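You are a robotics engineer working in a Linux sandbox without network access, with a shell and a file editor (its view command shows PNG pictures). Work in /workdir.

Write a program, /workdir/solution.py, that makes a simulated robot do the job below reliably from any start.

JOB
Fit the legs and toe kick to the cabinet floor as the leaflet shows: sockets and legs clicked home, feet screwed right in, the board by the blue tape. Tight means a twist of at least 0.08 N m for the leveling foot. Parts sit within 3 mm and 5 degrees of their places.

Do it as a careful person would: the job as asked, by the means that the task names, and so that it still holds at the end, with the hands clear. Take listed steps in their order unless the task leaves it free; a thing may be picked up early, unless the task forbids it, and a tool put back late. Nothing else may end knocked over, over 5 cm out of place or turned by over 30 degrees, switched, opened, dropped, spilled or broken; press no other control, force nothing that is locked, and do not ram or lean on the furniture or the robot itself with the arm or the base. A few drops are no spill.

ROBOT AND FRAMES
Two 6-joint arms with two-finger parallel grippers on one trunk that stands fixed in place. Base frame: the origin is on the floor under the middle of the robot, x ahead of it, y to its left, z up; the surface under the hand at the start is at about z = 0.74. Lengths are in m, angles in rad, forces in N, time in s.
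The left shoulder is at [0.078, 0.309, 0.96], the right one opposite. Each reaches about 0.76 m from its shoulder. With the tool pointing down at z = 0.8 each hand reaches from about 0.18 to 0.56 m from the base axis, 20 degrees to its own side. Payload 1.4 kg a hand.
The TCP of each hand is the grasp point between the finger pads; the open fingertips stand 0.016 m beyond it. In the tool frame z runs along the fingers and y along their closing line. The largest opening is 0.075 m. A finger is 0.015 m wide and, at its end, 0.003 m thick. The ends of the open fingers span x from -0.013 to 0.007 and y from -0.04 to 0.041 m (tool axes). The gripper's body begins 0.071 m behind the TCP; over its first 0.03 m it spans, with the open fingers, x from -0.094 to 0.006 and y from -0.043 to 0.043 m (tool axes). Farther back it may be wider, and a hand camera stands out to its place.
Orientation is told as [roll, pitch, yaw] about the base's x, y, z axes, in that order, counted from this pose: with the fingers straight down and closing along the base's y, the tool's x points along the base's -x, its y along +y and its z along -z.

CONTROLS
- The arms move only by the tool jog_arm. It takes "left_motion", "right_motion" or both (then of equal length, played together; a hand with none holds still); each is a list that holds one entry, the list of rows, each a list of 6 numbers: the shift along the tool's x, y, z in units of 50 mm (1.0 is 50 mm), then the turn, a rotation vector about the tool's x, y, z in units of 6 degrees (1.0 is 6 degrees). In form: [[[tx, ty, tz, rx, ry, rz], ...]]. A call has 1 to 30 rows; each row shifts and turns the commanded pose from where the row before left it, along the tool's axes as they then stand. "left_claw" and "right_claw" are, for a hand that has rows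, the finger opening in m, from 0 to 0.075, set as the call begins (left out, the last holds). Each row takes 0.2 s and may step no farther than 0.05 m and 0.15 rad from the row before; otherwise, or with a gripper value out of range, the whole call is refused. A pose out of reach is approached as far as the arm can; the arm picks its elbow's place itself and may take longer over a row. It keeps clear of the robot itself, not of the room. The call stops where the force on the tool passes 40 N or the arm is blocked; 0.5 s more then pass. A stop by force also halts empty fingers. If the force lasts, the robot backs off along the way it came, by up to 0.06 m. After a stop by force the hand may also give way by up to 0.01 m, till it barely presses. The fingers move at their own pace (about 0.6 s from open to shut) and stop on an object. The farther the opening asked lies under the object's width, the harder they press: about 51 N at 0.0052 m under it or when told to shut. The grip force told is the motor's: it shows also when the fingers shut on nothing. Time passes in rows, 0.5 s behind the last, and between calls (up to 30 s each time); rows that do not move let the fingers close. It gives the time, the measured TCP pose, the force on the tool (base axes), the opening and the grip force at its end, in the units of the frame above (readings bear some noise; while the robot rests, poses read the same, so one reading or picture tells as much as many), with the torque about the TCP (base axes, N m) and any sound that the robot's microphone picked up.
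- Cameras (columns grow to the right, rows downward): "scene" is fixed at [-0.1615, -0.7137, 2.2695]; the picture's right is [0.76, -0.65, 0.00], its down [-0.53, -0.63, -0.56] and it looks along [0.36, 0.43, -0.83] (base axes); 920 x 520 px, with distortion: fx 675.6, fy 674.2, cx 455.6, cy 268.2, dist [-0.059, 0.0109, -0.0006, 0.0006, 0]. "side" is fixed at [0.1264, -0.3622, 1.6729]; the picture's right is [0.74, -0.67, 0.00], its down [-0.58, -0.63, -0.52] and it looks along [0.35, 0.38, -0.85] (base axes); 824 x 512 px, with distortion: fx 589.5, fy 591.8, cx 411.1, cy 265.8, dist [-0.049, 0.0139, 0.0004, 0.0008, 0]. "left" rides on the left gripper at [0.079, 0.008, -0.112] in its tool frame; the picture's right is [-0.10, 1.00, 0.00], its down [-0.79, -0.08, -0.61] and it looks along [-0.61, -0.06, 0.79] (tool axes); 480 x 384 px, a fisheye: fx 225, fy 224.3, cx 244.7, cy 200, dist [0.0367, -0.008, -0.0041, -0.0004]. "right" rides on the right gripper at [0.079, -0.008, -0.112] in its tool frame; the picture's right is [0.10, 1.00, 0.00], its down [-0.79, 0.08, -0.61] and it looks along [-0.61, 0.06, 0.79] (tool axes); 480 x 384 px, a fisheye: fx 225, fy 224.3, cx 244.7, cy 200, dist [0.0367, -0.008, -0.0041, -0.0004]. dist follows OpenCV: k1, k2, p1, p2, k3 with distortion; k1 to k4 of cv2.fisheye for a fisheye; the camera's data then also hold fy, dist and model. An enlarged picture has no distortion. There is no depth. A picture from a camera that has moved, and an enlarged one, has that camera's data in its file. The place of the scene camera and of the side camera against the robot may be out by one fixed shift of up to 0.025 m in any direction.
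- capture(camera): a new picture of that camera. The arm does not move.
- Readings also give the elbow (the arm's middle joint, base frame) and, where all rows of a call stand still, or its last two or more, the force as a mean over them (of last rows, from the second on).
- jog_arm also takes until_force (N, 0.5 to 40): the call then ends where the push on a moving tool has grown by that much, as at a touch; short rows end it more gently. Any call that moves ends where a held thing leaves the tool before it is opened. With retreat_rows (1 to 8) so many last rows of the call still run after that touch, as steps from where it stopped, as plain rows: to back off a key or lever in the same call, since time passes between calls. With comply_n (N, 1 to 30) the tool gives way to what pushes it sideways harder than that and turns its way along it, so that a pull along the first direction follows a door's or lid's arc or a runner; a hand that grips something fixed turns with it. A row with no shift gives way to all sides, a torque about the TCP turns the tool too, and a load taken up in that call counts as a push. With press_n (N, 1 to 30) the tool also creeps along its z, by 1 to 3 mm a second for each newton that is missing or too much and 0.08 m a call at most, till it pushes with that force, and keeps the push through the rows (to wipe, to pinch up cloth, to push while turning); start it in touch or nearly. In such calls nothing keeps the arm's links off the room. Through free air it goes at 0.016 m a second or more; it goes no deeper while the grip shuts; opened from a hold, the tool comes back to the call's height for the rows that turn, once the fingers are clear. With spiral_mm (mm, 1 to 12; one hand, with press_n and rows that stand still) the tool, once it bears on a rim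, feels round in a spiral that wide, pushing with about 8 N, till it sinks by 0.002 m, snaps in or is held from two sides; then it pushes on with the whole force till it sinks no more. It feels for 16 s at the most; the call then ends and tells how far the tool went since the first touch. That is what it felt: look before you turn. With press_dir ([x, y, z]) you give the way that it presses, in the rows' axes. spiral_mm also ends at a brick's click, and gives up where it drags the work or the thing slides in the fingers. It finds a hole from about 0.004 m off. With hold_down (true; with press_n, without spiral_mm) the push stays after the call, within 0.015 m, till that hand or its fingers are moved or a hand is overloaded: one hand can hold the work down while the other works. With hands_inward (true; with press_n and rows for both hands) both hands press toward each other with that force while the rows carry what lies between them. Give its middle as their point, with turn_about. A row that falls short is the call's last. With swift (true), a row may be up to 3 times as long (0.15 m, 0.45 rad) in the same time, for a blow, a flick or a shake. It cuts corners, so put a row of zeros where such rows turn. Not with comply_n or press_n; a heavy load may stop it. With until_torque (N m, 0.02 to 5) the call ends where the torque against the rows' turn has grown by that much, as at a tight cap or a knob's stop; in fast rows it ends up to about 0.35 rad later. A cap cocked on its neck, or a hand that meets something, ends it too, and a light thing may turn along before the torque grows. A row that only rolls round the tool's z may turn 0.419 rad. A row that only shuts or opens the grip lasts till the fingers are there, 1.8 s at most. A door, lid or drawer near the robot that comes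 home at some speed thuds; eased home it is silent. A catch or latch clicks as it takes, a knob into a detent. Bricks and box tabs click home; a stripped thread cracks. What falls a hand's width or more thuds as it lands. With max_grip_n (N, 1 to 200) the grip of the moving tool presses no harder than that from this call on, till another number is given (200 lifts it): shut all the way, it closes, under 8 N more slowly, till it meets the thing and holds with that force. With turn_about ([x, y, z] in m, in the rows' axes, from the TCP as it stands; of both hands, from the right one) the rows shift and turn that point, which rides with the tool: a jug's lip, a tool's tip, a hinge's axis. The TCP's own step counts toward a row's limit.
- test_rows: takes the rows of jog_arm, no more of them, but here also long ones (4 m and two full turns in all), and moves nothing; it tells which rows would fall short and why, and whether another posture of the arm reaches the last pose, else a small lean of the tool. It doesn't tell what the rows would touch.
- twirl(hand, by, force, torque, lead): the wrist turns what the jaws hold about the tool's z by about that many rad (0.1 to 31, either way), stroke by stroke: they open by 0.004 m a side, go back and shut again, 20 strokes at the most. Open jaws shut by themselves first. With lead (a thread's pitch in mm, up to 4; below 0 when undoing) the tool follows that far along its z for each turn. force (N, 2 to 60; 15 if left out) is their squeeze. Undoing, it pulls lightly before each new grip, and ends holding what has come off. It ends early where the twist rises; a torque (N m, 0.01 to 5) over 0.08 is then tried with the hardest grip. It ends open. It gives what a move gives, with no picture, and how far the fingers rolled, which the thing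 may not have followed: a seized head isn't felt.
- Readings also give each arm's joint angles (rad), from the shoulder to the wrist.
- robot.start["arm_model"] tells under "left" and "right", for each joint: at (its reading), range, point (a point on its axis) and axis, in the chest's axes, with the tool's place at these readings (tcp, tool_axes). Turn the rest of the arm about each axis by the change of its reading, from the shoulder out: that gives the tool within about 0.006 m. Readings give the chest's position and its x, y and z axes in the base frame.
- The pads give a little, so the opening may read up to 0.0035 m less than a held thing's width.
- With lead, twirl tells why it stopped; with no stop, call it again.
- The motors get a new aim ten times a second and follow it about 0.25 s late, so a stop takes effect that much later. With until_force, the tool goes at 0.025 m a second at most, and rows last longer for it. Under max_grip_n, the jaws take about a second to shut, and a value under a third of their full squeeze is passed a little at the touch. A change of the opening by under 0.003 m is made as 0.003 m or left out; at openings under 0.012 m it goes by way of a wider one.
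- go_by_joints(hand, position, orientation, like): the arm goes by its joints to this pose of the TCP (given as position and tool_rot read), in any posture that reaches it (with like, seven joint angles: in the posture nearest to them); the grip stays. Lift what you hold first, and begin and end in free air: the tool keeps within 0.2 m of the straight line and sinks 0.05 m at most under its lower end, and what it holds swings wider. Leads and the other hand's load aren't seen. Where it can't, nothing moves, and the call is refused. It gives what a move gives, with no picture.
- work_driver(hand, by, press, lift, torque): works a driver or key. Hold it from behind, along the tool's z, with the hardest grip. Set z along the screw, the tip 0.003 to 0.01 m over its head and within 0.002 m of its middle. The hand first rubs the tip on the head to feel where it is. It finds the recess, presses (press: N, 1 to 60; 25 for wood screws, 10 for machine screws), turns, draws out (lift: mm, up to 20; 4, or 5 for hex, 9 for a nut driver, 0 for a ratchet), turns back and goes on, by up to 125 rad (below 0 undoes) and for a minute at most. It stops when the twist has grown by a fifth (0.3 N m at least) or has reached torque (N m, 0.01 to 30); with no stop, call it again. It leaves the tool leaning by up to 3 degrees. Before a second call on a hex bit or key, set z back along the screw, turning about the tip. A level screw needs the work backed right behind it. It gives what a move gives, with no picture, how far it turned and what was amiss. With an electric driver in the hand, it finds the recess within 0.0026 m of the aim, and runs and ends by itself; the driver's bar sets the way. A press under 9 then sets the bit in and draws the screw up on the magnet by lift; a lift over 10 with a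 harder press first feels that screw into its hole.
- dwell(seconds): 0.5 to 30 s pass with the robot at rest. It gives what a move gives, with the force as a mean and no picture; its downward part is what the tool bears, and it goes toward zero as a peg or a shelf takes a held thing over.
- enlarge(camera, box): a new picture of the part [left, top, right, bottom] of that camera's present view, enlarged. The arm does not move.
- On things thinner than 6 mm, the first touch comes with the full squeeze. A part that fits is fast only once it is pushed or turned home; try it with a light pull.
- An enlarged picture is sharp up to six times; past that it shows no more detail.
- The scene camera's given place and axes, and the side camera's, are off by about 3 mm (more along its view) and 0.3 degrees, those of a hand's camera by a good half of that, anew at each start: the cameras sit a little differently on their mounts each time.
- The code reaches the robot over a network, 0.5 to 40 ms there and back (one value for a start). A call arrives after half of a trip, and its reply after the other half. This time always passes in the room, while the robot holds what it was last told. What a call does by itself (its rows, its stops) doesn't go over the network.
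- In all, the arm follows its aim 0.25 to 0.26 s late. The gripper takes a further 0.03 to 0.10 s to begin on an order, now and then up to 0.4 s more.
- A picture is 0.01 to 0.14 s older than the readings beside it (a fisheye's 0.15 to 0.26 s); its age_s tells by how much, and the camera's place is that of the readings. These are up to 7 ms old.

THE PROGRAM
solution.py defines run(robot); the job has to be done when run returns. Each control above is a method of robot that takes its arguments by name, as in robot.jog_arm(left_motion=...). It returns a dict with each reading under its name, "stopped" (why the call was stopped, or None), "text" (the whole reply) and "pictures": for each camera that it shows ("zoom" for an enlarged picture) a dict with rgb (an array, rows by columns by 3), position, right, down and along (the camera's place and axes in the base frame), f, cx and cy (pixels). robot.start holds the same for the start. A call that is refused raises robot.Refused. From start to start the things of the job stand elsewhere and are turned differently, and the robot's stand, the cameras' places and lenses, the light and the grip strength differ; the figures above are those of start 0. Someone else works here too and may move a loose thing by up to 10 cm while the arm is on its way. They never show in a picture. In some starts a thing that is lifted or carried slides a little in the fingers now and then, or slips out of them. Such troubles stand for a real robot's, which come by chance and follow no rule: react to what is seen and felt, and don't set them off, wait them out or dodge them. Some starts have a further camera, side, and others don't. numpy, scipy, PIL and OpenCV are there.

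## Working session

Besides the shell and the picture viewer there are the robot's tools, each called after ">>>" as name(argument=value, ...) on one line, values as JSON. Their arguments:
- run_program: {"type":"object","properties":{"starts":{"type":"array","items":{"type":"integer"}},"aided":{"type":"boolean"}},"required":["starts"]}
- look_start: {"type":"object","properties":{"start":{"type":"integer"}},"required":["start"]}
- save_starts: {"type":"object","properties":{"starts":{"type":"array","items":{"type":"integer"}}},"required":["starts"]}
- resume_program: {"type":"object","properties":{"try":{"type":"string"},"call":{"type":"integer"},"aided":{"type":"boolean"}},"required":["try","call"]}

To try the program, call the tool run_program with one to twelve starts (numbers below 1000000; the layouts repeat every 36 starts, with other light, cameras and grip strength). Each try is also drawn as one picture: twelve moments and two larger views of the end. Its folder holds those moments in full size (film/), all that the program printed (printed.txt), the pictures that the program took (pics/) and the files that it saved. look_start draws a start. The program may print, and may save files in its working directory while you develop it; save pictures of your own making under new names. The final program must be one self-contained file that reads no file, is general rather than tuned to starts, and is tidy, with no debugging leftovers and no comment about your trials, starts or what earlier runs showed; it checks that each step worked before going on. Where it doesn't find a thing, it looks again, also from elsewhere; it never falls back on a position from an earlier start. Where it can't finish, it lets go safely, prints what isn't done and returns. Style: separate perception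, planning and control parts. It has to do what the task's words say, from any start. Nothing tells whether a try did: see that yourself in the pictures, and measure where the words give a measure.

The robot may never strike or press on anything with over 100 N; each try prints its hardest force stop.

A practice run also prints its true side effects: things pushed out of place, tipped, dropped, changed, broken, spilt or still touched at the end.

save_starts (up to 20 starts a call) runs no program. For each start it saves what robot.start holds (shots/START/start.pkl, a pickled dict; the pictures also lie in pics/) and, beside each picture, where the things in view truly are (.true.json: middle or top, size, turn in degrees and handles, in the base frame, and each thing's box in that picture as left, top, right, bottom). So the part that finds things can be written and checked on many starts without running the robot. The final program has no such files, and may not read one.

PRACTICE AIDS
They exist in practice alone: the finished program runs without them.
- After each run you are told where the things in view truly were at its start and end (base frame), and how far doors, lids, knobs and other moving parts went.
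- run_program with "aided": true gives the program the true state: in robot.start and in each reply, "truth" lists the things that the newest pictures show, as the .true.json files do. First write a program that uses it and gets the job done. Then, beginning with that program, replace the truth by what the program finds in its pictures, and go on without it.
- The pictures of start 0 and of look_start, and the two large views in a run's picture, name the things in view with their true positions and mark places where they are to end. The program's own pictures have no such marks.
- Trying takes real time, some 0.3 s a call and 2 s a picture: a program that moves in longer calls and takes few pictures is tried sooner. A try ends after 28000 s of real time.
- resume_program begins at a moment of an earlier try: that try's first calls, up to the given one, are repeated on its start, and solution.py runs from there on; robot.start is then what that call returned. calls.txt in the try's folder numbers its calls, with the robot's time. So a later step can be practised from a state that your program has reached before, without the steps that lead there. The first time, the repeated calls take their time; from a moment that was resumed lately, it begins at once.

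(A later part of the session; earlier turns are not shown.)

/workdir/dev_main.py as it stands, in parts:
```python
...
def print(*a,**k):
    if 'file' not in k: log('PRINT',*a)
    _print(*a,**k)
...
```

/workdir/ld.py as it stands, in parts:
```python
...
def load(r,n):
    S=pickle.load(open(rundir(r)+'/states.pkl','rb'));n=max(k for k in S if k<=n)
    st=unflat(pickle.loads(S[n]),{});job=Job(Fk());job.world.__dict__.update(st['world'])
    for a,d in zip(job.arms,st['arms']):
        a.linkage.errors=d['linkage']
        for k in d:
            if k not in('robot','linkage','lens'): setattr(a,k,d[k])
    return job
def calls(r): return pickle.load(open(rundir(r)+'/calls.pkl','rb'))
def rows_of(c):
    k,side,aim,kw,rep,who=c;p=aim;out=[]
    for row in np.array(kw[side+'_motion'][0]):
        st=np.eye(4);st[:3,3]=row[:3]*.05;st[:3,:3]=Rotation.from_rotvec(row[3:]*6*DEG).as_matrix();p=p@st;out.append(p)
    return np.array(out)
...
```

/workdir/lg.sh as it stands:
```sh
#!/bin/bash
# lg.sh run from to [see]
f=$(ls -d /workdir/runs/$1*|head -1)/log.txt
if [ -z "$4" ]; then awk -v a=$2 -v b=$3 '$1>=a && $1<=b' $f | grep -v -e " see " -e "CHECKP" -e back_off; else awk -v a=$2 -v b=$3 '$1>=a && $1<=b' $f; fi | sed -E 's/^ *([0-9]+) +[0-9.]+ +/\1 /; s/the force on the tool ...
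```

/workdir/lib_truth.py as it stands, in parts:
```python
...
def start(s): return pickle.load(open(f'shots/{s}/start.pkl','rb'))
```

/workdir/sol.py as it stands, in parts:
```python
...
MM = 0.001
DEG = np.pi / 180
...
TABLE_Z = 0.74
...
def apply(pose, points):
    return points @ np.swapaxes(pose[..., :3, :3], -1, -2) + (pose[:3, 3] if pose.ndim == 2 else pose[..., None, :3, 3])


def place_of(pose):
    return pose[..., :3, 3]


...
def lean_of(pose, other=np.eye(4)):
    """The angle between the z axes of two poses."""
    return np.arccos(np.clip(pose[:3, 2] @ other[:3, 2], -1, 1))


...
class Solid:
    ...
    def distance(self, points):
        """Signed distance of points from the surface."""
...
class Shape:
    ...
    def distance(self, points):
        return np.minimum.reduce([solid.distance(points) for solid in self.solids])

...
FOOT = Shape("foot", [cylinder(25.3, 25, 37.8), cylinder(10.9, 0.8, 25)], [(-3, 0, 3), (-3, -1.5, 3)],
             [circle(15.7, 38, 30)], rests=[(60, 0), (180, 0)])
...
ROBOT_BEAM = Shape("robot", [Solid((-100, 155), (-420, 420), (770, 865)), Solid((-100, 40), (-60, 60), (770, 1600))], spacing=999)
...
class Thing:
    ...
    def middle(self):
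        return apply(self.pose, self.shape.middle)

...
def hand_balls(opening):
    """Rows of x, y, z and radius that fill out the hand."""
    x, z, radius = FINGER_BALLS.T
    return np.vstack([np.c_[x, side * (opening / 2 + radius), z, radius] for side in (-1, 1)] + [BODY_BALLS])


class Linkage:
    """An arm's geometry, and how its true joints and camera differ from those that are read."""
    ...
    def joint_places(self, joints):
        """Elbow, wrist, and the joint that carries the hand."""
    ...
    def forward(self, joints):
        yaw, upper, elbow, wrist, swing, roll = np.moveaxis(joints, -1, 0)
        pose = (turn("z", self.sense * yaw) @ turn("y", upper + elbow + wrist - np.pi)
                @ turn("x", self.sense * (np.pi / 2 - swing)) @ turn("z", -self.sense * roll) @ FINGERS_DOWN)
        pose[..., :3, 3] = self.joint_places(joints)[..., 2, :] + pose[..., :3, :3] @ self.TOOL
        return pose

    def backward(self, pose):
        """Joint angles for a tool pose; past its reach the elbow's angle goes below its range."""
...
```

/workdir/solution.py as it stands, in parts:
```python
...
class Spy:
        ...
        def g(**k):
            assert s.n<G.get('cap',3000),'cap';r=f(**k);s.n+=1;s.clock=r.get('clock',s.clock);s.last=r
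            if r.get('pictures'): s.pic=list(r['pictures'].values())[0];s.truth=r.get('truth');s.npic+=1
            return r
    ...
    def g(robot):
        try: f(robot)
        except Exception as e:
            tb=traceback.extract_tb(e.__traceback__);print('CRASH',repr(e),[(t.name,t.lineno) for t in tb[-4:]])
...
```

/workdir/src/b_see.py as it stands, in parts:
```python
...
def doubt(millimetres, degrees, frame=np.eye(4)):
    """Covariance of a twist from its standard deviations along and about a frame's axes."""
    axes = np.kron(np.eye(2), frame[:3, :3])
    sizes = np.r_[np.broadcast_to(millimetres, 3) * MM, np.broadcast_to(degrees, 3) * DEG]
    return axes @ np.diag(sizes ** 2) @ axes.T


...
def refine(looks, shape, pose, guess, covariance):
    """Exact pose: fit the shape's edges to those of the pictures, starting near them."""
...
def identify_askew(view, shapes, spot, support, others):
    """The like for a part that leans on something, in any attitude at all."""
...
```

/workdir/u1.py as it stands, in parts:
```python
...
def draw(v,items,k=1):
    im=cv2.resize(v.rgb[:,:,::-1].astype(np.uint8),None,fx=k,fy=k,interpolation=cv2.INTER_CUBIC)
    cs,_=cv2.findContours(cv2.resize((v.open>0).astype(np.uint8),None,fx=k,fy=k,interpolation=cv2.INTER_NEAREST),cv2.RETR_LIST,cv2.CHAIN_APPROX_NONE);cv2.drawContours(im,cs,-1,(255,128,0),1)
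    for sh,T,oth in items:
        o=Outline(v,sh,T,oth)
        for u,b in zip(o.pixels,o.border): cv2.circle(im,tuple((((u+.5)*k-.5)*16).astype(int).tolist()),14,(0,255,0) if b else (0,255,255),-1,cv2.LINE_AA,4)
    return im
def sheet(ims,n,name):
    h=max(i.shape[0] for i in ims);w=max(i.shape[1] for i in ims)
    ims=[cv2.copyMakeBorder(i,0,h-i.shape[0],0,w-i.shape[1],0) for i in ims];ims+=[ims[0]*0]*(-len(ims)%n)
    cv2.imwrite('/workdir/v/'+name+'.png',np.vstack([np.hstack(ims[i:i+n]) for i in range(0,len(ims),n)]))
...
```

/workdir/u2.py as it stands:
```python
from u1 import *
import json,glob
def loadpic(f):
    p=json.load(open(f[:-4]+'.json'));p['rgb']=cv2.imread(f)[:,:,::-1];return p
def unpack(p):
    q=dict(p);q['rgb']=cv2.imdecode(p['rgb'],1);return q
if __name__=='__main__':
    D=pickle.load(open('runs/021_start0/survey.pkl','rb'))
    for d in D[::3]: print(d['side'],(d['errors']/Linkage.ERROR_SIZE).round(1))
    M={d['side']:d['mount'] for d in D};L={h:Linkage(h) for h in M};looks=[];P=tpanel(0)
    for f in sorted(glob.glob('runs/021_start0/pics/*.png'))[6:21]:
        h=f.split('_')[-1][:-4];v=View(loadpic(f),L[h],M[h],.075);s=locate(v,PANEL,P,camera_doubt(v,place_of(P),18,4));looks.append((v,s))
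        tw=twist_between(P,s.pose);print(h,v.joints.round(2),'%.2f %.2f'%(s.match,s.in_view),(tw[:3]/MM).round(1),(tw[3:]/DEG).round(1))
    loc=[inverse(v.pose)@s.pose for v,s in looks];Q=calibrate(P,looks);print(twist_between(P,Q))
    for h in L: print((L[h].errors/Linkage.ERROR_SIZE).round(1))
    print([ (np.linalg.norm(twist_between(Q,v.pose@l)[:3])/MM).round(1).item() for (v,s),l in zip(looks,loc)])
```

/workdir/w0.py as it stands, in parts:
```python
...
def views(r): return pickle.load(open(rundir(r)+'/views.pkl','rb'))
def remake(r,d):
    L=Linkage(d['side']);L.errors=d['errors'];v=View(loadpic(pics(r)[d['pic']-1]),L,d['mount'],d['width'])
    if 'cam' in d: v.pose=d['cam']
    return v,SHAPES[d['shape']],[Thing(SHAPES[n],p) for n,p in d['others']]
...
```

```bash
cd /workdir; cat > j6.py <<'E'
from ld import *
# self gaps vs deviation, free-air calls
def gaps(L,J,width):
    tool=L.forward(J);balls=hand_balls(width)
    P=apply(tool,balls[:,:3]);R=balls[:,3]
    elbow,base=L.joint_places(J)[0],L.base
    seg=base-[0,0,.05]+np.linspace(0,1,21)[:,None]*(elbow-base+[0,0,.05])
    D=np.linalg.norm(P[:,None]-seg[None],axis=-1)-R[:,None]
    i,j=np.unravel_index(D.argmin(),D.shape)
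    beam=(ROBOT_BEAM.distance(P)-R)
    wr=L.joint_places(J)
    fore=wr[0]+np.linspace(0,.7,8)[:,None]*(wr[1]-wr[0])
    D2=np.linalg.norm(P[34:,None]-fore[None],axis=-1)-R[34:,None]
    return D.min(),i,j,beam.min(),beam.argmin(),D2.min()
rows=[]
import glob
for d in sorted(glob.glob('runs/063*')):
    r=d.split('/')[1]
    for c in calls(r):
        if c[4]['stopped'] or c[5] not in('travel','steer','glide','look_at','go','park','set_down','close_in'): continue
        h=c[1];L=Linkage(h);a=rows_of(c)[-1];J=L.backward(a);rep=c[4]
        dev=np.linalg.norm(place_of(a)-rep[h+'_position'])
        rows.append((r[-3:],c[0],h[0],c[5],dev/MM,J,gaps(L,J,rep[h+'_width']),np.linalg.norm(rep[h+'_force']),place_of(a)))
pickle.dump(rows,open('j6.pkl','wb'))
for x in rows:
    if x[4]>7.5 and x[5][2]>0.9 and x[7]<6: print(*x[:4],'%.0f'%x[4],x[5].round(2),'up %.0f b%d s%d beam %.0f b%d fore %.0f'%(x[6][0]/MM,x[6][1],x[6][2],x[6][3]/MM,x[6][4],x[6][5]/MM),(x[8]/MM).round())
E
python j6.py | cut -c1-170 | head -70
```

```text
181 335 l glide 12 [ 0.52  0.3   2.04  0.04  1.62 -0.03] up 266 b48 s14 beam 156 b54 fore 103 [454.  84. 879.]
181 669 l glide 8 [0.46 0.79 1.06 1.27 1.66 0.99] up 224 b48 s20 beam 235 b53 fore 64 [446.  85. 894.]
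181 691 l glide 9 [ 1.28  1.08  1.    0.29  1.56 -0.1 ] up 273 b48 s20 beam 30 b34 fore 99 [ 243. -304.  811.]
181 898 r steer 8 [0.29 1.11 0.93 0.9  1.55 0.13] up 228 b54 s20 beam 266 b53 fore 81 [ 547. -145.  779.]
181 937 r travel 9 [-1.   -0.15  1.8   1.25  1.57 -0.  ] up 126 b53 s13 beam 164 b18 fore 65 [ 192. -506. 1018.]
181 1042 r glide 8 [-1.   -0.13  1.77  1.26  1.57 -0.01] up 128 b53 s13 beam 170 b18 fore 65 [ 194. -509. 1022.]
181 1043 r glide 8 [-1.   -0.12  1.74  1.27  1.57 -0.  ] up 129 b53 s13 beam 175 b18 fore 64 [ 197. -512. 1026.]
181 1074 l travel 8 [-1.   -0.15  1.8   1.25  1.57  0.  ] up 126 b53 s13 beam 164 b1 fore 65 [ 192.  506. 1018.]
181 1075 r travel 10 [ 0.43  1.04  0.96  0.64  1.37 -0.25] up 260 b48 s20 beam 298 b53 fore 90 [571. -41. 813.]
181 1077 r steer 10 [ 0.44  1.08  1.04  0.52  1.37 -0.24] up 265 b48 s20 beam 293 b53 fore 94 [566. -39. 774.]
181 1093 r travel 10 [-0.59 -0.06  1.74  1.16  1.56  0.02] up 144 b54 s13 beam 189 b1 fore 70 [ 296. -455. 1014.]
181 1094 r travel 10 [-1.   -0.15  1.8   1.25  1.57 -0.  ] up 126 b53 s13 beam 164 b18 fore 65 [ 192. -506. 1018.]
181 1102 l glide 9 [ 0.48  0.28  2.16  0.75  1.62 -0.04] up 124 b54 s6 beam 86 b54 fore 87 [279. 197. 828.]
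181 1104 l travel 8 [-0.36  0.14  2.01  1.03  1.59 -0.02] up 119 b54 s9 beam 116 b18 fore 76 [285. 389. 899.]
181 1111 l steer 8 [-0.35  0.15  2.06  0.98  1.59 -0.  ] up 117 b54 s8 beam 111 b18 fore 78 [282. 384. 886.]
181 1231 r glide 9 [-0.98 -0.13  1.79  1.24  1.58  0.02] up 128 b54 s13 beam 166 b18 fore 66 [ 199. -507. 1016.]
181 1232 r glide 9 [-0.96 -0.12  1.79  1.23  1.58  0.03] up 129 b54 s13 beam 166 b18 fore 66 [ 205. -506. 1013.]
181 1277 r travel 8 [1.17 0.18 1.19 1.1  1.86 1.03] up 235 b48 s20 beam 47 b53 fore 73 [ 240.   89. 1123.]
181 1285 l glide 8 [-0.02  0.53  1.53  0.95  1.37  1.44] up 244 b48 s20 beam 291 b36 fore 79 [482. 234. 895.]
181 1324 r travel 12 [-1.   -0.15  1.8   1.25  1.57  0.  ] up 126 b54 s13 beam 164 b18 fore 65 [ 192. -506. 1018.]
181 1352 l glide 8 [-0.58  0.35  2.41  0.03  1.2   1.24] up 212 b48 s8 beam 117 b48 fore 103 [379. 391. 796.]
187 939 r travel 8 [ 0.74  0.7   1.22  0.27  1.29 -0.07] up 274 b48 s20 beam 238 b53 fore 99 [475. 142. 958.]
187 940 r travel 8 [ 1.1   0.87  1.11  0.08  1.23 -0.08] up 278 b48 s20 beam 124 b53 fore 102 [312. 307. 938.]
187 1132 r travel 11 [ 1.27  0.82  1.12  0.13  1.55 -0.67] up 277 b48 s20 beam 108 b26 fore 102 [281. 321. 962.]
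187 1381 l glide 9 [-0.61  0.67  1.58  0.91  1.17  1.74] up 246 b48 s19 beam 220 b45 fore 81 [462. 452. 851.]
187 1382 l glide 8 [-0.61  0.68  1.57  0.91  1.16  1.74] up 246 b48 s19 beam 221 b45 fore 81 [463. 451. 848.]
187 1712 l travel 8 [-0.37  0.33  1.48  1.13  1.54  0.06] up 169 b53 s15 beam 232 b53 fore 71 [400. 424. 966.]
187 1715 r travel 8 [1.16 0.51 0.93 0.77 1.65 0.21] up 251 b54 s20 beam 141 b53 fore 86 [ 284.  203. 1103.]
187 1752 r travel 8 [1.05 0.47 0.98 0.79 1.65 0.2 ] up 248 b54 s20 beam 173 b53 fore 85 [ 329.  164. 1099.]
187 1753 r travel 9 [1.16 0.5  0.94 0.77 1.65 0.21] up 252 b54 s20 beam 140 b53 fore 86 [ 284.  201. 1103.]
187 1787 l travel 8 [-0.37  0.33  1.48  1.13  1.54  0.06] up 169 b53 s15 beam 232 b53 fore 71 [401. 423. 966.]
187 1789 r travel 9 [1.05 0.47 0.98 0.79 1.64 0.2 ] up 247 b54 s20 beam 173 b53 fore 85 [ 329.  165. 1099.]
187 1790 r travel 9 [1.16 0.51 0.94 0.77 1.65 0.21] up 251 b54 s20 beam 141 b53 fore 86 [ 284.  202. 1103.]
187 1817 r travel 8 [1.15 0.52 0.91 0.78 1.64 0.2 ] up 250 b54 s20 beam 146 b53 fore 86 [ 289.  203. 1103.]
187 1820 r travel 8 [ 0.67  0.77  0.99  0.57  0.86 -0.52] up 264 b48 s20 beam 284 b26 fore 93 [460. 136. 984.]
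187 1855 r travel 8 [1.05 0.48 0.98 0.79 1.64 0.2 ] up 247 b54 s20 beam 174 b53 fore 85 [ 329.  165. 1099.]
187 1859 r travel 9 [ 0.67  0.76  1.01  0.57  0.86 -0.52] up 264 b48 s20 beam 281 b26 fore 93 [457. 135. 984.]
187 1876 l glide 8 [-0.39  0.22  2.63 -0.09  1.88 -1.53] up 176 b48 s5 beam 83 b34 fore 104 [289. 495. 797.]
187 1893 r travel 8 [1.05 0.47 0.98 0.79 1.65 0.2 ] up 248 b54 s20 beam 173 b53 fore 85 [ 329.  165. 1099.]
187 1903 l travel 8 [-0.36  0.18  2.54  0.05  1.82 -1.5 ] up 191 b48 s6 beam 103 b34 fore 103 [313. 484. 810.]
187 1915 l glide 8 [-0.39  0.22  2.64 -0.1   1.88 -1.53] up 176 b48 s5 beam 83 b34 fore 104 [289. 494. 797.]
187 1930 l travel 9 [-0.37  0.33  1.48  1.13  1.54  0.06] up 169 b53 s15 beam 232 b53 fore 71 [401. 422. 966.]
187 1948 l travel 8 [-0.43  0.23  1.41  1.22  1.54  0.06] up 160 b53 s16 beam 256 b18 fore 67 [ 385.  440. 1019.]
187 1950 r travel 8 [ 0.67  0.78  0.99  0.58  0.86 -0.52] up 264 b48 s20 beam 284 b26 fore 93 [460. 136. 985.]
187 1959 r travel 8 [1.04 0.49 0.96 0.8  1.63 0.19] up 246 b54 s20 beam 179 b53 fore 85 [ 334.  166. 1099.]
187 1960 r travel 9 [1.15 0.52 0.91 0.78 1.64 0.2 ] up 250 b54 s20 beam 147 b53 fore 86 [ 289.  203. 1103.]
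187 1963 r travel 8 [ 0.67  0.78  0.99  0.57  0.86 -0.52] up 264 b48 s20 beam 284 b26 fore 93 [460. 136. 984.]
187 1969 l travel 9 [-0.4   0.28  2.46  0.04  1.82 -1.38] up 204 b48 s7 beam 115 b34 fore 103 [317. 499. 798.]
187 1970 l travel 9 [-0.4   0.27  2.58 -0.08  1.85 -1.53] up 186 b48 s6 beam 96 b34 fore 104 [300. 499. 791.]
187 1981 l glide 8 [-0.39  0.21  2.64 -0.1   1.88 -1.53] up 176 b48 s5 beam 83 b34 fore 104 [288. 495. 798.]
187 1995 l travel 9 [-0.37  0.33  1.48  1.13  1.54  0.06] up 169 b53 s15 beam 232 b53 fore 71 [400. 424. 966.]
187 1997 r travel 8 [1.05 0.48 0.98 0.8  1.64 0.2 ] up 247 b54 s20 beam 174 b53 fore 85 [ 330.  166. 1099.]
187 1998 r travel 8 [1.16 0.51 0.93 0.77 1.65 0.21] up 251 b54 s20 beam 141 b53 fore 86 [ 284.  202. 1103.]
187 2007 l travel 8 [-0.4   0.27  2.58 -0.09  1.85 -1.53] up 186 b48 s6 beam 96 b34 fore 104 [301. 499. 791.]
187 2008 l travel 8 [-0.4   0.27  2.58 -0.09  1.85 -1.53] up 186 b48 s6 beam 96 b34 fore 104 [301. 499. 791.]
187 2010 l steer 9 [-0.43  0.31  2.59 -0.15  1.86 -1.57] up 187 b48 s6 beam 97 b34 fore 104 [299. 508. 785.]
187 2012 l steer 8 [-0.43  0.31  2.58 -0.15  1.86 -1.57] up 189 b48 s6 beam 100 b34 fore 104 [301. 509. 785.]
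187 2019 l glide 8 [-0.4   0.2   2.64 -0.09  1.87 -1.54] up 175 b48 s5 beam 82 b34 fore 104 [287. 495. 798.]
187 2033 l travel 10 [-0.37  0.33  1.48  1.13  1.54  0.06] up 169 b53 s15 beam 232 b53 fore 71 [400. 424. 966.]
187 2035 r travel 8 [1.05 0.48 0.97 0.8  1.64 0.2 ] up 247 b54 s20 beam 174 b53 fore 85 [ 329.  166. 1099.]
187 2048 l steer 8 [-0.42  0.32  2.58 -0.16  1.87 -1.56] up 187 b48 s6 beam 98 b34 fore 104 [301. 506. 784.]
187 2050 l steer 8 [-0.43  0.31  2.58 -0.15  1.87 -1.56] up 188 b48 s6 beam 99 b34 fore 104 [301. 508. 785.]
187 2057 l glide 11 [-0.39  0.2   2.64 -0.09  1.88 -1.53] up 175 b48 s5 beam 81 b34 fore 104 [287. 494. 798.]
187 2078 r travel 8 [ 0.67  0.77  1.01  0.57  0.86 -0.52] up 264 b48 s20 beam 282 b26 fore 93 [457. 136. 984.]
187 2085 r glide 8 [ 0.67  0.78  0.96  0.58  0.87 -0.5 ] up 263 b48 s20 beam 288 b26 fore 93 [463. 137. 988.]
187 2092 r travel 9 [ 0.67  0.77  0.99  0.57  0.86 -0.52] up 264 b48 s20 beam 284 b26 fore 93 [460. 135. 985.]
187 2093 r travel 9 [ 0.67  0.77  0.99  0.57  0.86 -0.52] up 264 b48 s20 beam 284 b26 fore 93 [460. 135. 985.]
187 2101 r travel 9 [1.05 0.48 0.96 0.8  1.64 0.19] up 246 b54 s20 beam 177 b53 fore 85 [ 333.  165. 1099.]
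187 2102 r travel 10 [1.15 0.52 0.92 0.78 1.64 0.21] up 250 b54 s20 beam 145 b53 fore 86 [ 288.  203. 1103.]
187 2148 r travel 9 [-1.   -0.15  1.8   1.25  1.57  0.  ] up 126 b54 s13 beam 164 b18 fore 65 [ 192. -506. 1018.]
```

```bash
cd /workdir; ls runs/063_start198; sed -n 464,472p runs/063_start198/calls.txt | cut -c1-400; python - <<'E'
import pickle
C=pickle.load(open('/workdir/runs/063_start198/calls.pkl','rb'))
print([c[4] for c in C if c[0]==465])
S=pickle.load(open('/workdir/shots/0/start.pkl','rb'));print(S.keys())
E
grep -rl "fell short\|falls short\|as far as" runs/0[0-2]*/printed.txt | head; grep -rh "test_rows" --include=*.py . | head -5
```

```text
calls.pkl
calls.txt
film
film.png
log.txt
pics
printed.txt
solution.py
states.pkl
views.pkl
464 716.9 s jog_arm
465 717.7 s jog_arm
466 718.4 s jog_arm
467 719.5 s jog_arm
468 722.7 s jog_arm
469 723.6 s jog_arm
470 729.9 s jog_arm
471 731.1 s jog_arm
472 733.4 s jog_arm
[{'stopped': None, 'left_position': [0.3674, 0.251, 0.8311], 'left_tool_rot': [-0.082, -0.911, 0.468], 'left_force': [3.2, 0.3, 14.9], 'left_wrist_torque': [0.19, -0.48, 0.05], 'left_width': 0.0301, 'left_gripper_force': 60.0, 'left_joint angles': [0.382, 0.016, 0.0, 2.731, -0.367, 2.138, 0.576], 'left_elbow': [0.0821, 0.2911, 1.224], 'left hand out of reach, approached as far as the arm can': "row 1 (row 1: the arm would meet the robot's body; short by 0.009 m and 0.035 rad)", "left joints allow a turn about the tool's z of": [0.0, -1.571]}]
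dict_keys(['stopped', 'text', 'clock', 'left_position', 'left_tool_rot', 'left_force', 'left_wrist_torque', 'left_width', 'left_gripper_force', 'left_joint angles', 'left_elbow', 'right_position', 'right_tool_rot', 'right_force', 'right_wrist_torque', 'right_width', 'right_gripper_force', 'right_joint angles', 'right_elbow', 'chest position', 'chest axes', 'pictures', 'arm_model'])
runs/009_start25/printed.txt
runs/020_start0/printed.txt
    r=robot.test_rows(left_motion=[rows_to(A.p,A.R,[0.7,0.1,0.8],Rt(0),n=3)]);print(r)
```

```bash
cd /workdir; cat > j7.py <<'E'
from ld import *
import glob,re,collections
for d in sorted(glob.glob('runs/063*')):
    r=d.split('/')[1];last=-99
    for c in calls(r):
        k=[x for x in c[4] if 'out of reach' in x]
        if k:
            h=c[1];rep=c[4];t=rep[k[0]];J=Linkage(h).backward(rows_of(c)[-1])
            m=re.findall(r'row \d+: (.*?); short by (\S+) m and (\S+) rad',t)
            if c[0]-last>12: print(r[-3:],c[0],h[0],c[5],J.round(2),(np.array(rep[h+'_position'])/MM).round(),t[:14],m[-1] if m else t)
            last=c[0]
E
python j7.py | sed "s/the arm would meet the robot's body/BODY/" | cut -c1-190
```

```text
197 510 l travel [-1.31 -0.67  2.48  1.25  1.27 -1.25] [ 96. 422. 921.] row 4 (row 4:  ("BODY", '0.012', '0.07')
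197 1221 l bear [-1.56 -0.44  2.63  0.55  1.76  0.34] [ 46. 511. 872.] row 4 (row 4:  ("BODY", '0.003', '0.017')
198 464 l bear [ 0.38  0.04  2.75 -0.14  2.03  0.57] [367. 251. 831.] row 3 (row 3:  ("BODY", '0.005', '0.017')
209 625 l travel [ 1.26  1.05  0.91  0.98  1.5  -0.54] [ 231. -178.  814.] row 18 (row 18 ("BODY", '0.005', '0.0')
209 960 l travel [ 1.3   1.    1.1   0.37  1.55 -0.04] [ 218. -282.  842.] row 12 (row 12 ("BODY", '0.009', '0.0')
```

```bash
cd /workdir; grep -h "fall\|as far as" runs/009_start25/printed.txt runs/020_start0/printed.txt | cut -c1-500 | head -5; grep -l test_rows runs/*/solution.py | head; cat > j8.py <<'E'
from ld import *
import glob,re
exec(open('j6.py').read().split('rows=[]')[0].split('# self')[1].split('\n',1)[1])
for r in ('063_start197','063_start198','063_start209'):
    n=0
    for c in calls(r):
        k=[x for x in c[4] if 'out of reach' in x]
        if k:
            h=c[1];rep=c[4];t=rep[k[0]];L=Linkage(h);row=int(t.split()[1].strip(','));J=L.backward(rows_of(c)[row-1]);g=gaps(L,J,rep[h+'_width']);n+=1
            if n<7 or r[-3:]=='209': print(r[-3:],c[0],c[5],J.round(2),'up %.0f b%d s%d beam %.0f b%d fore %.0f'%(g[0]/MM,g[1],g[2],g[3]/MM,g[4],g[5]/MM),re.findall(r'short by (\S+) m and (\S+) rad',t)[0])
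E
python j8.py
```

```text
      {'left hand out of reach, approached as far as the arm can': 'row 1 (row 1: joint 4 at its end (1 is at the shoulder); short by 0.018 m and 0.0 rad)', 'stops so far': '6, the hardest at 340 N'} [0.267, 0.052, 0.767] 0 -121.0 floor [0.343, 0.208, 0.749] -89.0
l [('right hand out of reach, approached as far as the arm can', 'row 13 (row 13: joint 4 at its end (1 is at the shoulder); short by 0.019 m and 0.052 rad)')]
runs/006_start3/solution.py
197 510 travel [-1.31 -0.67  2.48  1.25  1.27 -1.25] up 73 b6 s0 beam 40 b1 fore 66 ('0.012', '0.07')
197 1221 bear [-1.56 -0.44  2.63  0.55  1.76  0.34] up 72 b53 s1 beam 57 b26 fore 93 ('0.003', '0.017')
197 1224 bear [-1.56 -0.44  2.63  0.57  1.76  0.34] up 69 b53 s1 beam 53 b23 fore 92 ('0.005', '0.017')
197 1228 bear [-1.57 -0.5   2.65  0.57  1.76  0.32] up 64 b53 s1 beam 52 b23 fore 92 ('0.005', '0.017')
197 1231 bear [-1.57 -0.48  2.66  0.54  1.75  0.33] up 65 b53 s0 beam 52 b26 fore 93 ('0.004', '0.017')
197 1232 bear [-1.57 -0.48  2.66  0.55  1.75  0.33] up 63 b53 s0 beam 49 b23 fore 93 ('0.003', '0.017')
198 464 bear [ 0.38  0.04  2.75 -0.14  2.03  0.57] up 148 b53 s0 beam 4 b53 fore 104 ('0.005', '0.017')
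198 465 bear [ 0.38  0.04  2.75 -0.12  2.02  0.57] up 143 b53 s0 beam -2 b53 fore 104 ('0.009', '0.035')
198 466 bear [ 0.38  0.05  2.76 -0.08  1.99  0.57] up 134 b53 s0 beam -13 b53 fore 104 ('0.006', '0.035')
209 625 travel [ 1.25  1.04  0.92  0.98  1.5  -0.54] up 233 b54 s20 beam 10 b14 fore 78 ('0.005', '0.0')
209 627 steer [ 1.28  1.08  0.87  0.99  1.51 -0.53] up 231 b54 s20 beam -4 b14 fore 77 ('0.004', '0.0')
209 960 travel [ 1.3   1.    1.06  0.4   1.55 -0.04] up 269 b48 s20 beam 1 b12 fore 97 ('0.009', '0.0')
209 968 travel [ 1.29  0.99  1.1   0.38  1.55 -0.04] up 270 b48 s20 beam 4 b12 fore 97 ('0.009', '0.017')
209 976 travel [ 1.29  0.99  1.1   0.38  1.55 -0.04] up 270 b48 s20 beam 4 b12 fore 97 ('0.008', '0.017')
209 985 travel [ 1.29  1.17  0.69  0.74  1.56 -0.05] up 253 b54 s20 beam 7 b12 fore 87 ('0.004', '0.0')
209 987 steer [ 1.31  1.2   0.68  0.71  1.56 -0.05] up 257 b48 s20 beam -5 b12 fore 88 ('0.004', '0.017')
209 994 travel [ 1.3   0.89  1.35  0.07  1.54 -0.04] up 278 b48 s20 beam -1 b12 fore 102 ('0.007', '0.017')
209 996 steer [ 1.3   0.89  1.36  0.05  1.54 -0.04] up 278 b48 s20 beam -6 b12 fore 103 ('0.005', '0.017')
209 1005 steer [ 1.28  1.18  0.7   0.72  1.42 -0.3 ] up 256 b48 s20 beam 7 b12 fore 88 ('0.005', '0.0')
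209 1013 travel [ 1.3   1.16  0.69  0.73  1.56 -0.05] up 255 b54 s20 beam 5 b12 fore 87 ('0.003', '0.0')
209 1015 steer [ 1.31  1.15  0.73  0.7   1.56 -0.06] up 257 b48 s20 beam -1 b12 fore 88 ('0.004', '0.017')
209 1017 glide [ 1.28  1.17  0.58  0.84  1.56 -0.04] up 237 b54 s20 beam 23 b9 fore 83 ('0.008', '0.0')
```

```bash
cd /workdir; ./lg.sh 063_start207 1215 1300 1 | grep -v "back_off\|see .* panel" | cut -c1-125 | head -50; echo; ./lg.sh 063_start197 1440 1560 1 | grep -v "back_off\|see .* panel" | cut -c1-125 | head -50
```

```text
1215 grip > w 50.0
1216 swing > @96 F[1. 2. 12.] T[-0.01 -0.07 0.21]
1217 swing > @108 F[0. 2. 11.] T[ 0.02 -0.05 0.2 ]
1218 swing > @120 F[2. 2. 12.] T[-0.06 0. 0.19]
1221 stroke > 1155 tw 0.19 add 0.15
1222 grip > w 50.1
1223 swing > @96 F[1. 2. 13.] T[-0.17 -0.13 0.26]
1224 swing > @108 F[2. 2. 13.] T[-0.04 -0.15 0.2 ]
1225 swing > @120 F[2. 2. 10.] T[-0.05 0.01 0.19]
1228 stroke > 1275 tw 0.19 add 0.15
1230 see #544 foot m0.95 d0.85 v0.70 [0.5 -0.3 -0.1][0.2 0.2 0.0]
1230 foot_height > h 0.9 off[0.9 -0.2] T:s(0 1 9 t0 y117) f(1 2 80 t0 y-22) l(0 1 45 t0 y-76)
1230 miss > @0 [-0.2 2.1 1.2][-0.1 0.1 0.0]
1231 CHECKPOINT foot left plain
1231 rake foot@[573.8 252.8 756.6]/60 left
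1234 see #545 foot m0.33 d0.27 v1.00 [1.7 1.0 -5.8][-0.0 0.1 0.4]
1234 PRINT Setback: a foot is not where it was.
1238 check_panel
1241 check_panel > [459.6 21.4 759.1]-89.8
1241 CHECKPOINT foot left plain
1241 find_missing
1265 rake foot@[571.9 252.7 758.7]/60 left
1267 see #568 foot m0.34 d0.26 v1.00 [-1.2 -1.0 -2.4][-0.0 0.0 -0.2]
1267 PRINT Setback: a foot is not where it was.
1271 check_panel
1274 check_panel > [459.2 20.8 759.1]-89.9
1274 CHECKPOINT foot left plain
1274 find_missing
1297 rake foot@[571.6 252.7 759.1]/60 left
1299 see #590 foot m0.35 d0.27 v1.00 [-0.3 -0.3 -0.7][-0.0 -0.0 -0.6]
1299 PRINT Setback: a foot is not where it was.

1440 see #684 foot m0.52 d0.40 v1.00 [-3.3 0.9 -0.0][0.0 0.1 0.0]
1442 see #685 foot m0.45 d0.33 v1.00 [-0.1 -0.3 -0.3][-0.0 -0.0 0.0]
1442 PRINT Setback: a foot is not where it was.
1447 check_panel
1450 check_panel > [216.4 466.3 756.6]-46.7
1450 CHECKPOINT foot right plain
1450 find_missing
1457 take left foot@[47.7 624.4 760.1]/0 c2.4 lean0 al0 final
1459 see #693 foot m0.54 d0.39 v1.00 [-4.6 0.6 0.3][0.0 0.1 0.0]
1461 see #694 foot m0.48 d0.32 v1.00 [0.7 -0.6 0.4][-0.0 0.1 -0.0]
1461 PRINT Setback: a foot is not where it was.
1466 check_panel
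1469 check_panel > [216.3 466.5 756.9]-46.5
1469 CHECKPOINT foot right plain
1469 find_missing
1476 take left foot@[47.7 624.2 760.1]/0 c3.4 lean0 al0 final
1478 see #702 foot m0.57 d0.41 v1.00 [-3.8 0.2 0.1][0.1 0.1 0.1]
1480 see #703 foot m0.48 d0.32 v1.00 [0.8 0.4 0.3][0.1 -0.0 -0.0]
1480 PRINT Setback: a foot is not where it was.
1485 check_panel
1488 check_panel > [216.6 466.0 756.8]-46.7
1488 CHECKPOINT foot right plain
1488 find_missing
1495 take left foot@[47.4 624.4 759.7]/0 c5.0 lean10 al10 final
1497 see #711 foot m0.67 d0.46 v1.00 [-2.6 -1.7 0.7][-0.0 0.1 0.0]
1499 see #712 foot m0.61 d0.42 v1.00 [-0.4 0.6 0.3][0.1 -0.0 0.0]
1499 close_in > [0.2 -1.0 -1.3][-0.0 0.1 0.1]
1500 grip > w 47.7
1501 ! 3 (left hand): the held thing left the tool; the commanded p | None 
1501 let_go left 0.0705
1505 PRINT Setback: the foot did not come up with the hand.
1509 check_panel
1512 check_panel > [216.8 465.7 756.9]-46.7
1512 CHECKPOINT foot right plain
1512 find_missing
```

```bash
cd /workdir; python w0.py 063_start207 "[545,567,568]" 3 400; cp v/a.png v/b.png; python w0.py 063_start197 "[692,693,712]" 3 400; python -c "
import cv2,numpy as np
a=cv2.imread('v/b.png');b=cv2.imread('v/a.png');w=min(a.shape[1],b.shape[1]);cv2.imwrite('v/a.png',np.vstack([a[:,:w],b[:,:w]]))"
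```

```text
(no output)
```

View /workdir/v/a.png

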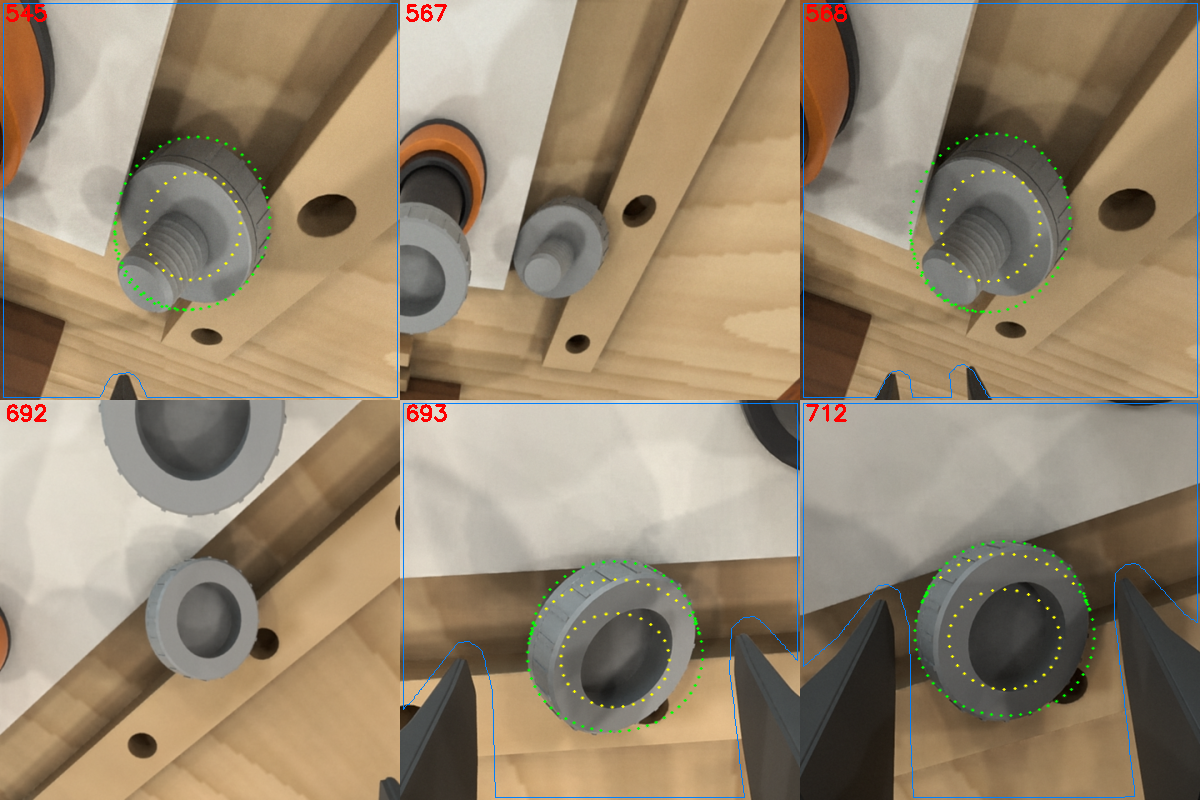

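```bash
cd /workdir; cat > j9.py <<'E'
from ld import *
import time
ims=[]
for r,k in (('063_start207',545),('063_start207',568),('063_start197',693),('063_start197',712)):
    V=views(r);ds=[d for d in V if d['pic']==k and d['shape']=='foot'];d=ds[-1];v,sh,ot=remake(r,d)
    t=time.time();th=identify_askew(v,[FOOT],apply(d['guess'],FOOT.middle),TABLE_Z,ot);t=time.time()-t
    if th:
        s=refine({v:ot},FOOT,th.pose,th.pose,doubt(2,2));print(r,k,'%.1fs'%t,th.middle.round(3),lean_of(th.pose)/DEG,s.match,s.detail)
        ims.append(draw(v,[(FOOT,th.pose,ot)],300/v.size[1]))
    else: print(r,k,None,t)
sheet(ims,4,'a')
E
python j9.py; grep -A3 -h -E "^ *[0-9]+ +[0-9.]+ (take|rake) " runs/063*/log.txt | grep " see " | grep -v -e "cabinet floor" | sed -E 's/.*#[0-9]+ (\w+) m([0-9.]+) d([0-9.]+).*/\1 \2 \3/' | awk '$2<0.8' | sort | uniq -c | tr '\n' ';'
```

```text
063_start207 545 None 3.7898030281066895
063_start207 568 3.8s [0.566 0.25  0.765] 159.02411159221307 0.759493670886076 0.7578125
063_start197 693 3.4s [0.049 0.628 0.764] 32.44069335979773 0.8292682926829268 0.8292682926829268
063_start197 712 3.4s [0.049 0.626 0.764] 32.32452800465368 0.7913043478260869 0.7913043478260869
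      1 clip 0.25 0.20;      1 clip 0.77 0.71;      1 clip 0.77 0.75;      2 clip 0.78 0.78;      1 foot 0.00 0.00;      1 foot 0.19 0.19;      1 foot 0.24 0.18;      1 foot 0.24 0.24;      1 foot 0.33 0.27;      1 foot 0.33 0.30;      1 foot 0.34 0.26;      1 foot 0.35 0.27;      1 foot 0.38 0.33;      1 foot 0.39 0.32;      1 foot 0.41 0.32;      1 foot 0.41 0.33;      1 foot 0.43 0.37;      1 foot 0.45 0.33;      1 foot 0.46 0.38;      2 foot 0.48 0.32;      1 foot 0.52 0.40;      1 foot 0.54 0.39;      1 foot 0.57 0.41;      1 foot 0.61 0.42;      1 foot 0.67 0.46;      1 foot 0.67 0.67;      1 foot 0.68 0.68;      1 foot 0.70 0.68;      1 foot 0.72 0.56;      2 foot 0.72 0.72;      2 foot 0.74 0.74;      1 foot 0.75 0.74;      1 foot 0.77 0.68;      3 foot 0.77 0.77;      1 foot 0.78 0.78;      4 leg 0.00 0.00;      1 leg 0.56 0.56;      2 leg 0.61 0.61;      1 leg 0.67 0.67;      1 leg 0.73 0.63;      1 leg 0.73 0.69;      1 leg 0.73 0.71;      1 leg 0.75 0.73;      1 leg 0.77 0.77;      1 leg 0.78 0.77;      1 leg 0.78 0.78;      1 leg 0.79 0.70;      1 socket 0.73 0.73;      1 socket 0.79 0.74;
```

View /workdir/v/a.png

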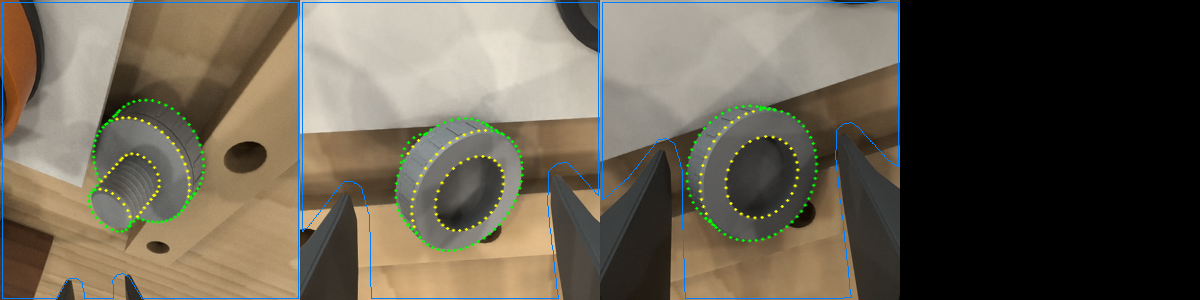

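```bash
cd /workdir; cat > j8.py <<'E'
from ld import *
import glob,re
def G2(L,J,width):
    tool=L.forward(J);balls=hand_balls(width)
    P=apply(tool,balls[:,:3]);R=balls[:,3]
    beam=ROBOT_BEAM.distance(P)-R
    elbow=L.joint_places(J)[:,:1];base=L.base
    seg=base-[0,0,.05]+np.linspace(0,1,5)[:,None]*(elbow-base+[0,0,.05])
    D=np.linalg.norm(P[:,:,None]-seg[:,None],axis=-1)-R[:,None]
    D[...,:2]-=22*MM
    return beam,D
ok=[];bad=[]
for d in sorted(glob.glob('runs/0[56]*')):
    r=d.split('/')[1]
    try: C=calls(r)
    except: continue
    for c in C:
        k=[x for x in c[4] if 'out of reach' in x];h=c[1];rep=c[4];L=Linkage(h)
        if rep['stopped']: continue
        J=L.backward(rows_of(c))
        if k:
            t=rep[k[0]]
            if 'body' not in t: continue
            J=J[[int(t.split()[1].strip(','))-1]]
        b,D=G2(L,J,rep[h+'_width'])
        x=(r[:3]+r[9:],c[0],b.min()/MM,np.unravel_index(b.argmin(),b.shape)[1],D.min()/MM-50,np.unravel_index(D.argmin(),D.shape)[1:],J[-1].round(2))
        (bad if k else ok).append(x)
def p(x): print(x[0],x[1],'beam %.0f b%d up %.0f'%x[2:5],tuple(map(int,x[5])),x[6])
print('ok beam');seen=set()
for x in sorted(ok,key=lambda x:x[2])[:150]:
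    if (x[0],x[1]//30) not in seen and x[2]<16: seen.add((x[0],x[1]//30));p(x)
print('ok up');seen=set()
for x in sorted(ok,key=lambda x:x[4])[:150]:
    if (x[0],x[1]//30) not in seen and x[4]<4: seen.add((x[0],x[1]//30));p(x)
print('bad');seen=set()
for x in bad:
    if (x[0],x[1]//100) not in seen: seen.add((x[0],x[1]//100));p(x)
E
python j8.py | cut -c1-110
```

```text
ok beam
05855 442 beam -24 b53 up 84 (48, 1) [0.59 0.08 2.7  0.07 2.11 0.88]
058172 612 beam -15 b54 up 24 (53, 0) [ 0.08  0.11  2.72 -0.03  1.54  0.03]
063198 467 beam -13 b53 up 62 (53, 0) [ 0.38  0.05  2.76 -0.08  1.99  0.57]
058125 454 beam -9 b53 up 59 (48, 1) [0.55 0.04 2.73 0.38 2.34 1.49]
063209 997 beam -8 b12 up 228 (48, 4) [ 1.28  0.88  1.34  0.09  1.54 -0.03]
063198 480 beam -8 b53 up 58 (53, 0) [ 0.38 -0.11  2.77 -0.38  2.17  0.49]
063209 628 beam -6 b15 up 185 (54, 4) [ 1.25  1.05  0.9   0.98  1.49 -0.55]
063209 988 beam -5 b12 up 202 (54, 4) [ 1.29  1.17  0.7   0.75  1.56 -0.04]
063204 468 beam 1 b53 up 98 (54, 0) [ 0.71  0.17  2.63 -0.27  1.84  0.28]
05855 453 beam 2 b53 up 98 (48, 1) [0.6  0.1  2.65 0.01 2.24 0.79]
058125 434 beam 2 b53 up 45 (53, 0) [ 0.13 -0.46  2.87  0.22  2.43  0.85]
063183 202 beam 6 b54 up 49 (53, 0) [-0.55  0.36  2.39  0.36  1.56 -0.09]
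063191 415 beam 10 b54 up 58 (54, 0) [ 0.48  0.06  2.76 -0.19  1.26 -0.33]
063187 1234 beam 12 b23 up 54 (29, 0) [-0.17 -0.24  2.66  0.67  2.46  1.46]
05895 498 beam 12 b54 up 160 (53, 0) [ 0.89  0.37  2.38 -0.22  1.88  0.33]
058125 334 beam 13 b54 up 63 (54, 0) [-1.22 -0.23  2.77 -0.22  1.35 -0.24]
063209 1026 beam 13 b29 up 45 (29, 0) [-0.06 -0.08  2.83  0.25  1.08 -1.28]
058115 603 beam 15 b29 up 59 (48, 1) [-0.13 -0.01  2.71  0.47  2.49  1.5 ]
05871 400 beam 16 b54 up 214 (48, 3) [ 1.13  0.69  2.14 -0.44  2.29  0.48]
063197 676 beam 16 b45 up 55 (36, 1) [-2.13  0.44  2.49  0.8   0.68  0.83]
05855 782 beam 16 b54 up 204 (48, 4) [1.13 1.11 0.92 0.75 1.88 0.79]
ok up
063197 1233 beam 45 b23 up -11 (53, 0) [-1.57 -0.48  2.67  0.56  1.75  0.33]
063197 1229 beam 59 b26 up -3 (53, 0) [-1.57 -0.49  2.65  0.53  1.76  0.33]
bad
058125 450 beam 6 b53 up 62 (48, 1) [0.55 0.04 2.72 0.35 2.46 1.48]
058172 609 beam 2 b54 up 42 (53, 0) [ 0.08  0.1   2.71 -0.11  1.54  0.03]
05855 438 beam 3 b53 up 93 (48, 1) [ 0.59  0.08  2.69 -0.04  2.21  0.88]
063197 510 beam 40 b1 up 1 (6, 0) [-1.31 -0.67  2.48  1.25  1.27 -1.25]
063197 1221 beam 57 b26 up -0 (53, 0) [-1.56 -0.44  2.63  0.55  1.76  0.34]
063198 464 beam 4 b53 up 76 (53, 0) [ 0.38  0.04  2.75 -0.14  2.03  0.57]
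063209 625 beam 10 b14 up 183 (54, 4) [ 1.25  1.04  0.92  0.98  1.5  -0.54]
063209 960 beam 1 b12 up 219 (48, 4) [ 1.3   1.    1.06  0.4   1.55 -0.04]
063209 1005 beam 7 b12 up 206 (48, 4) [ 1.28  1.18  0.7   0.72  1.42 -0.3 ]
```

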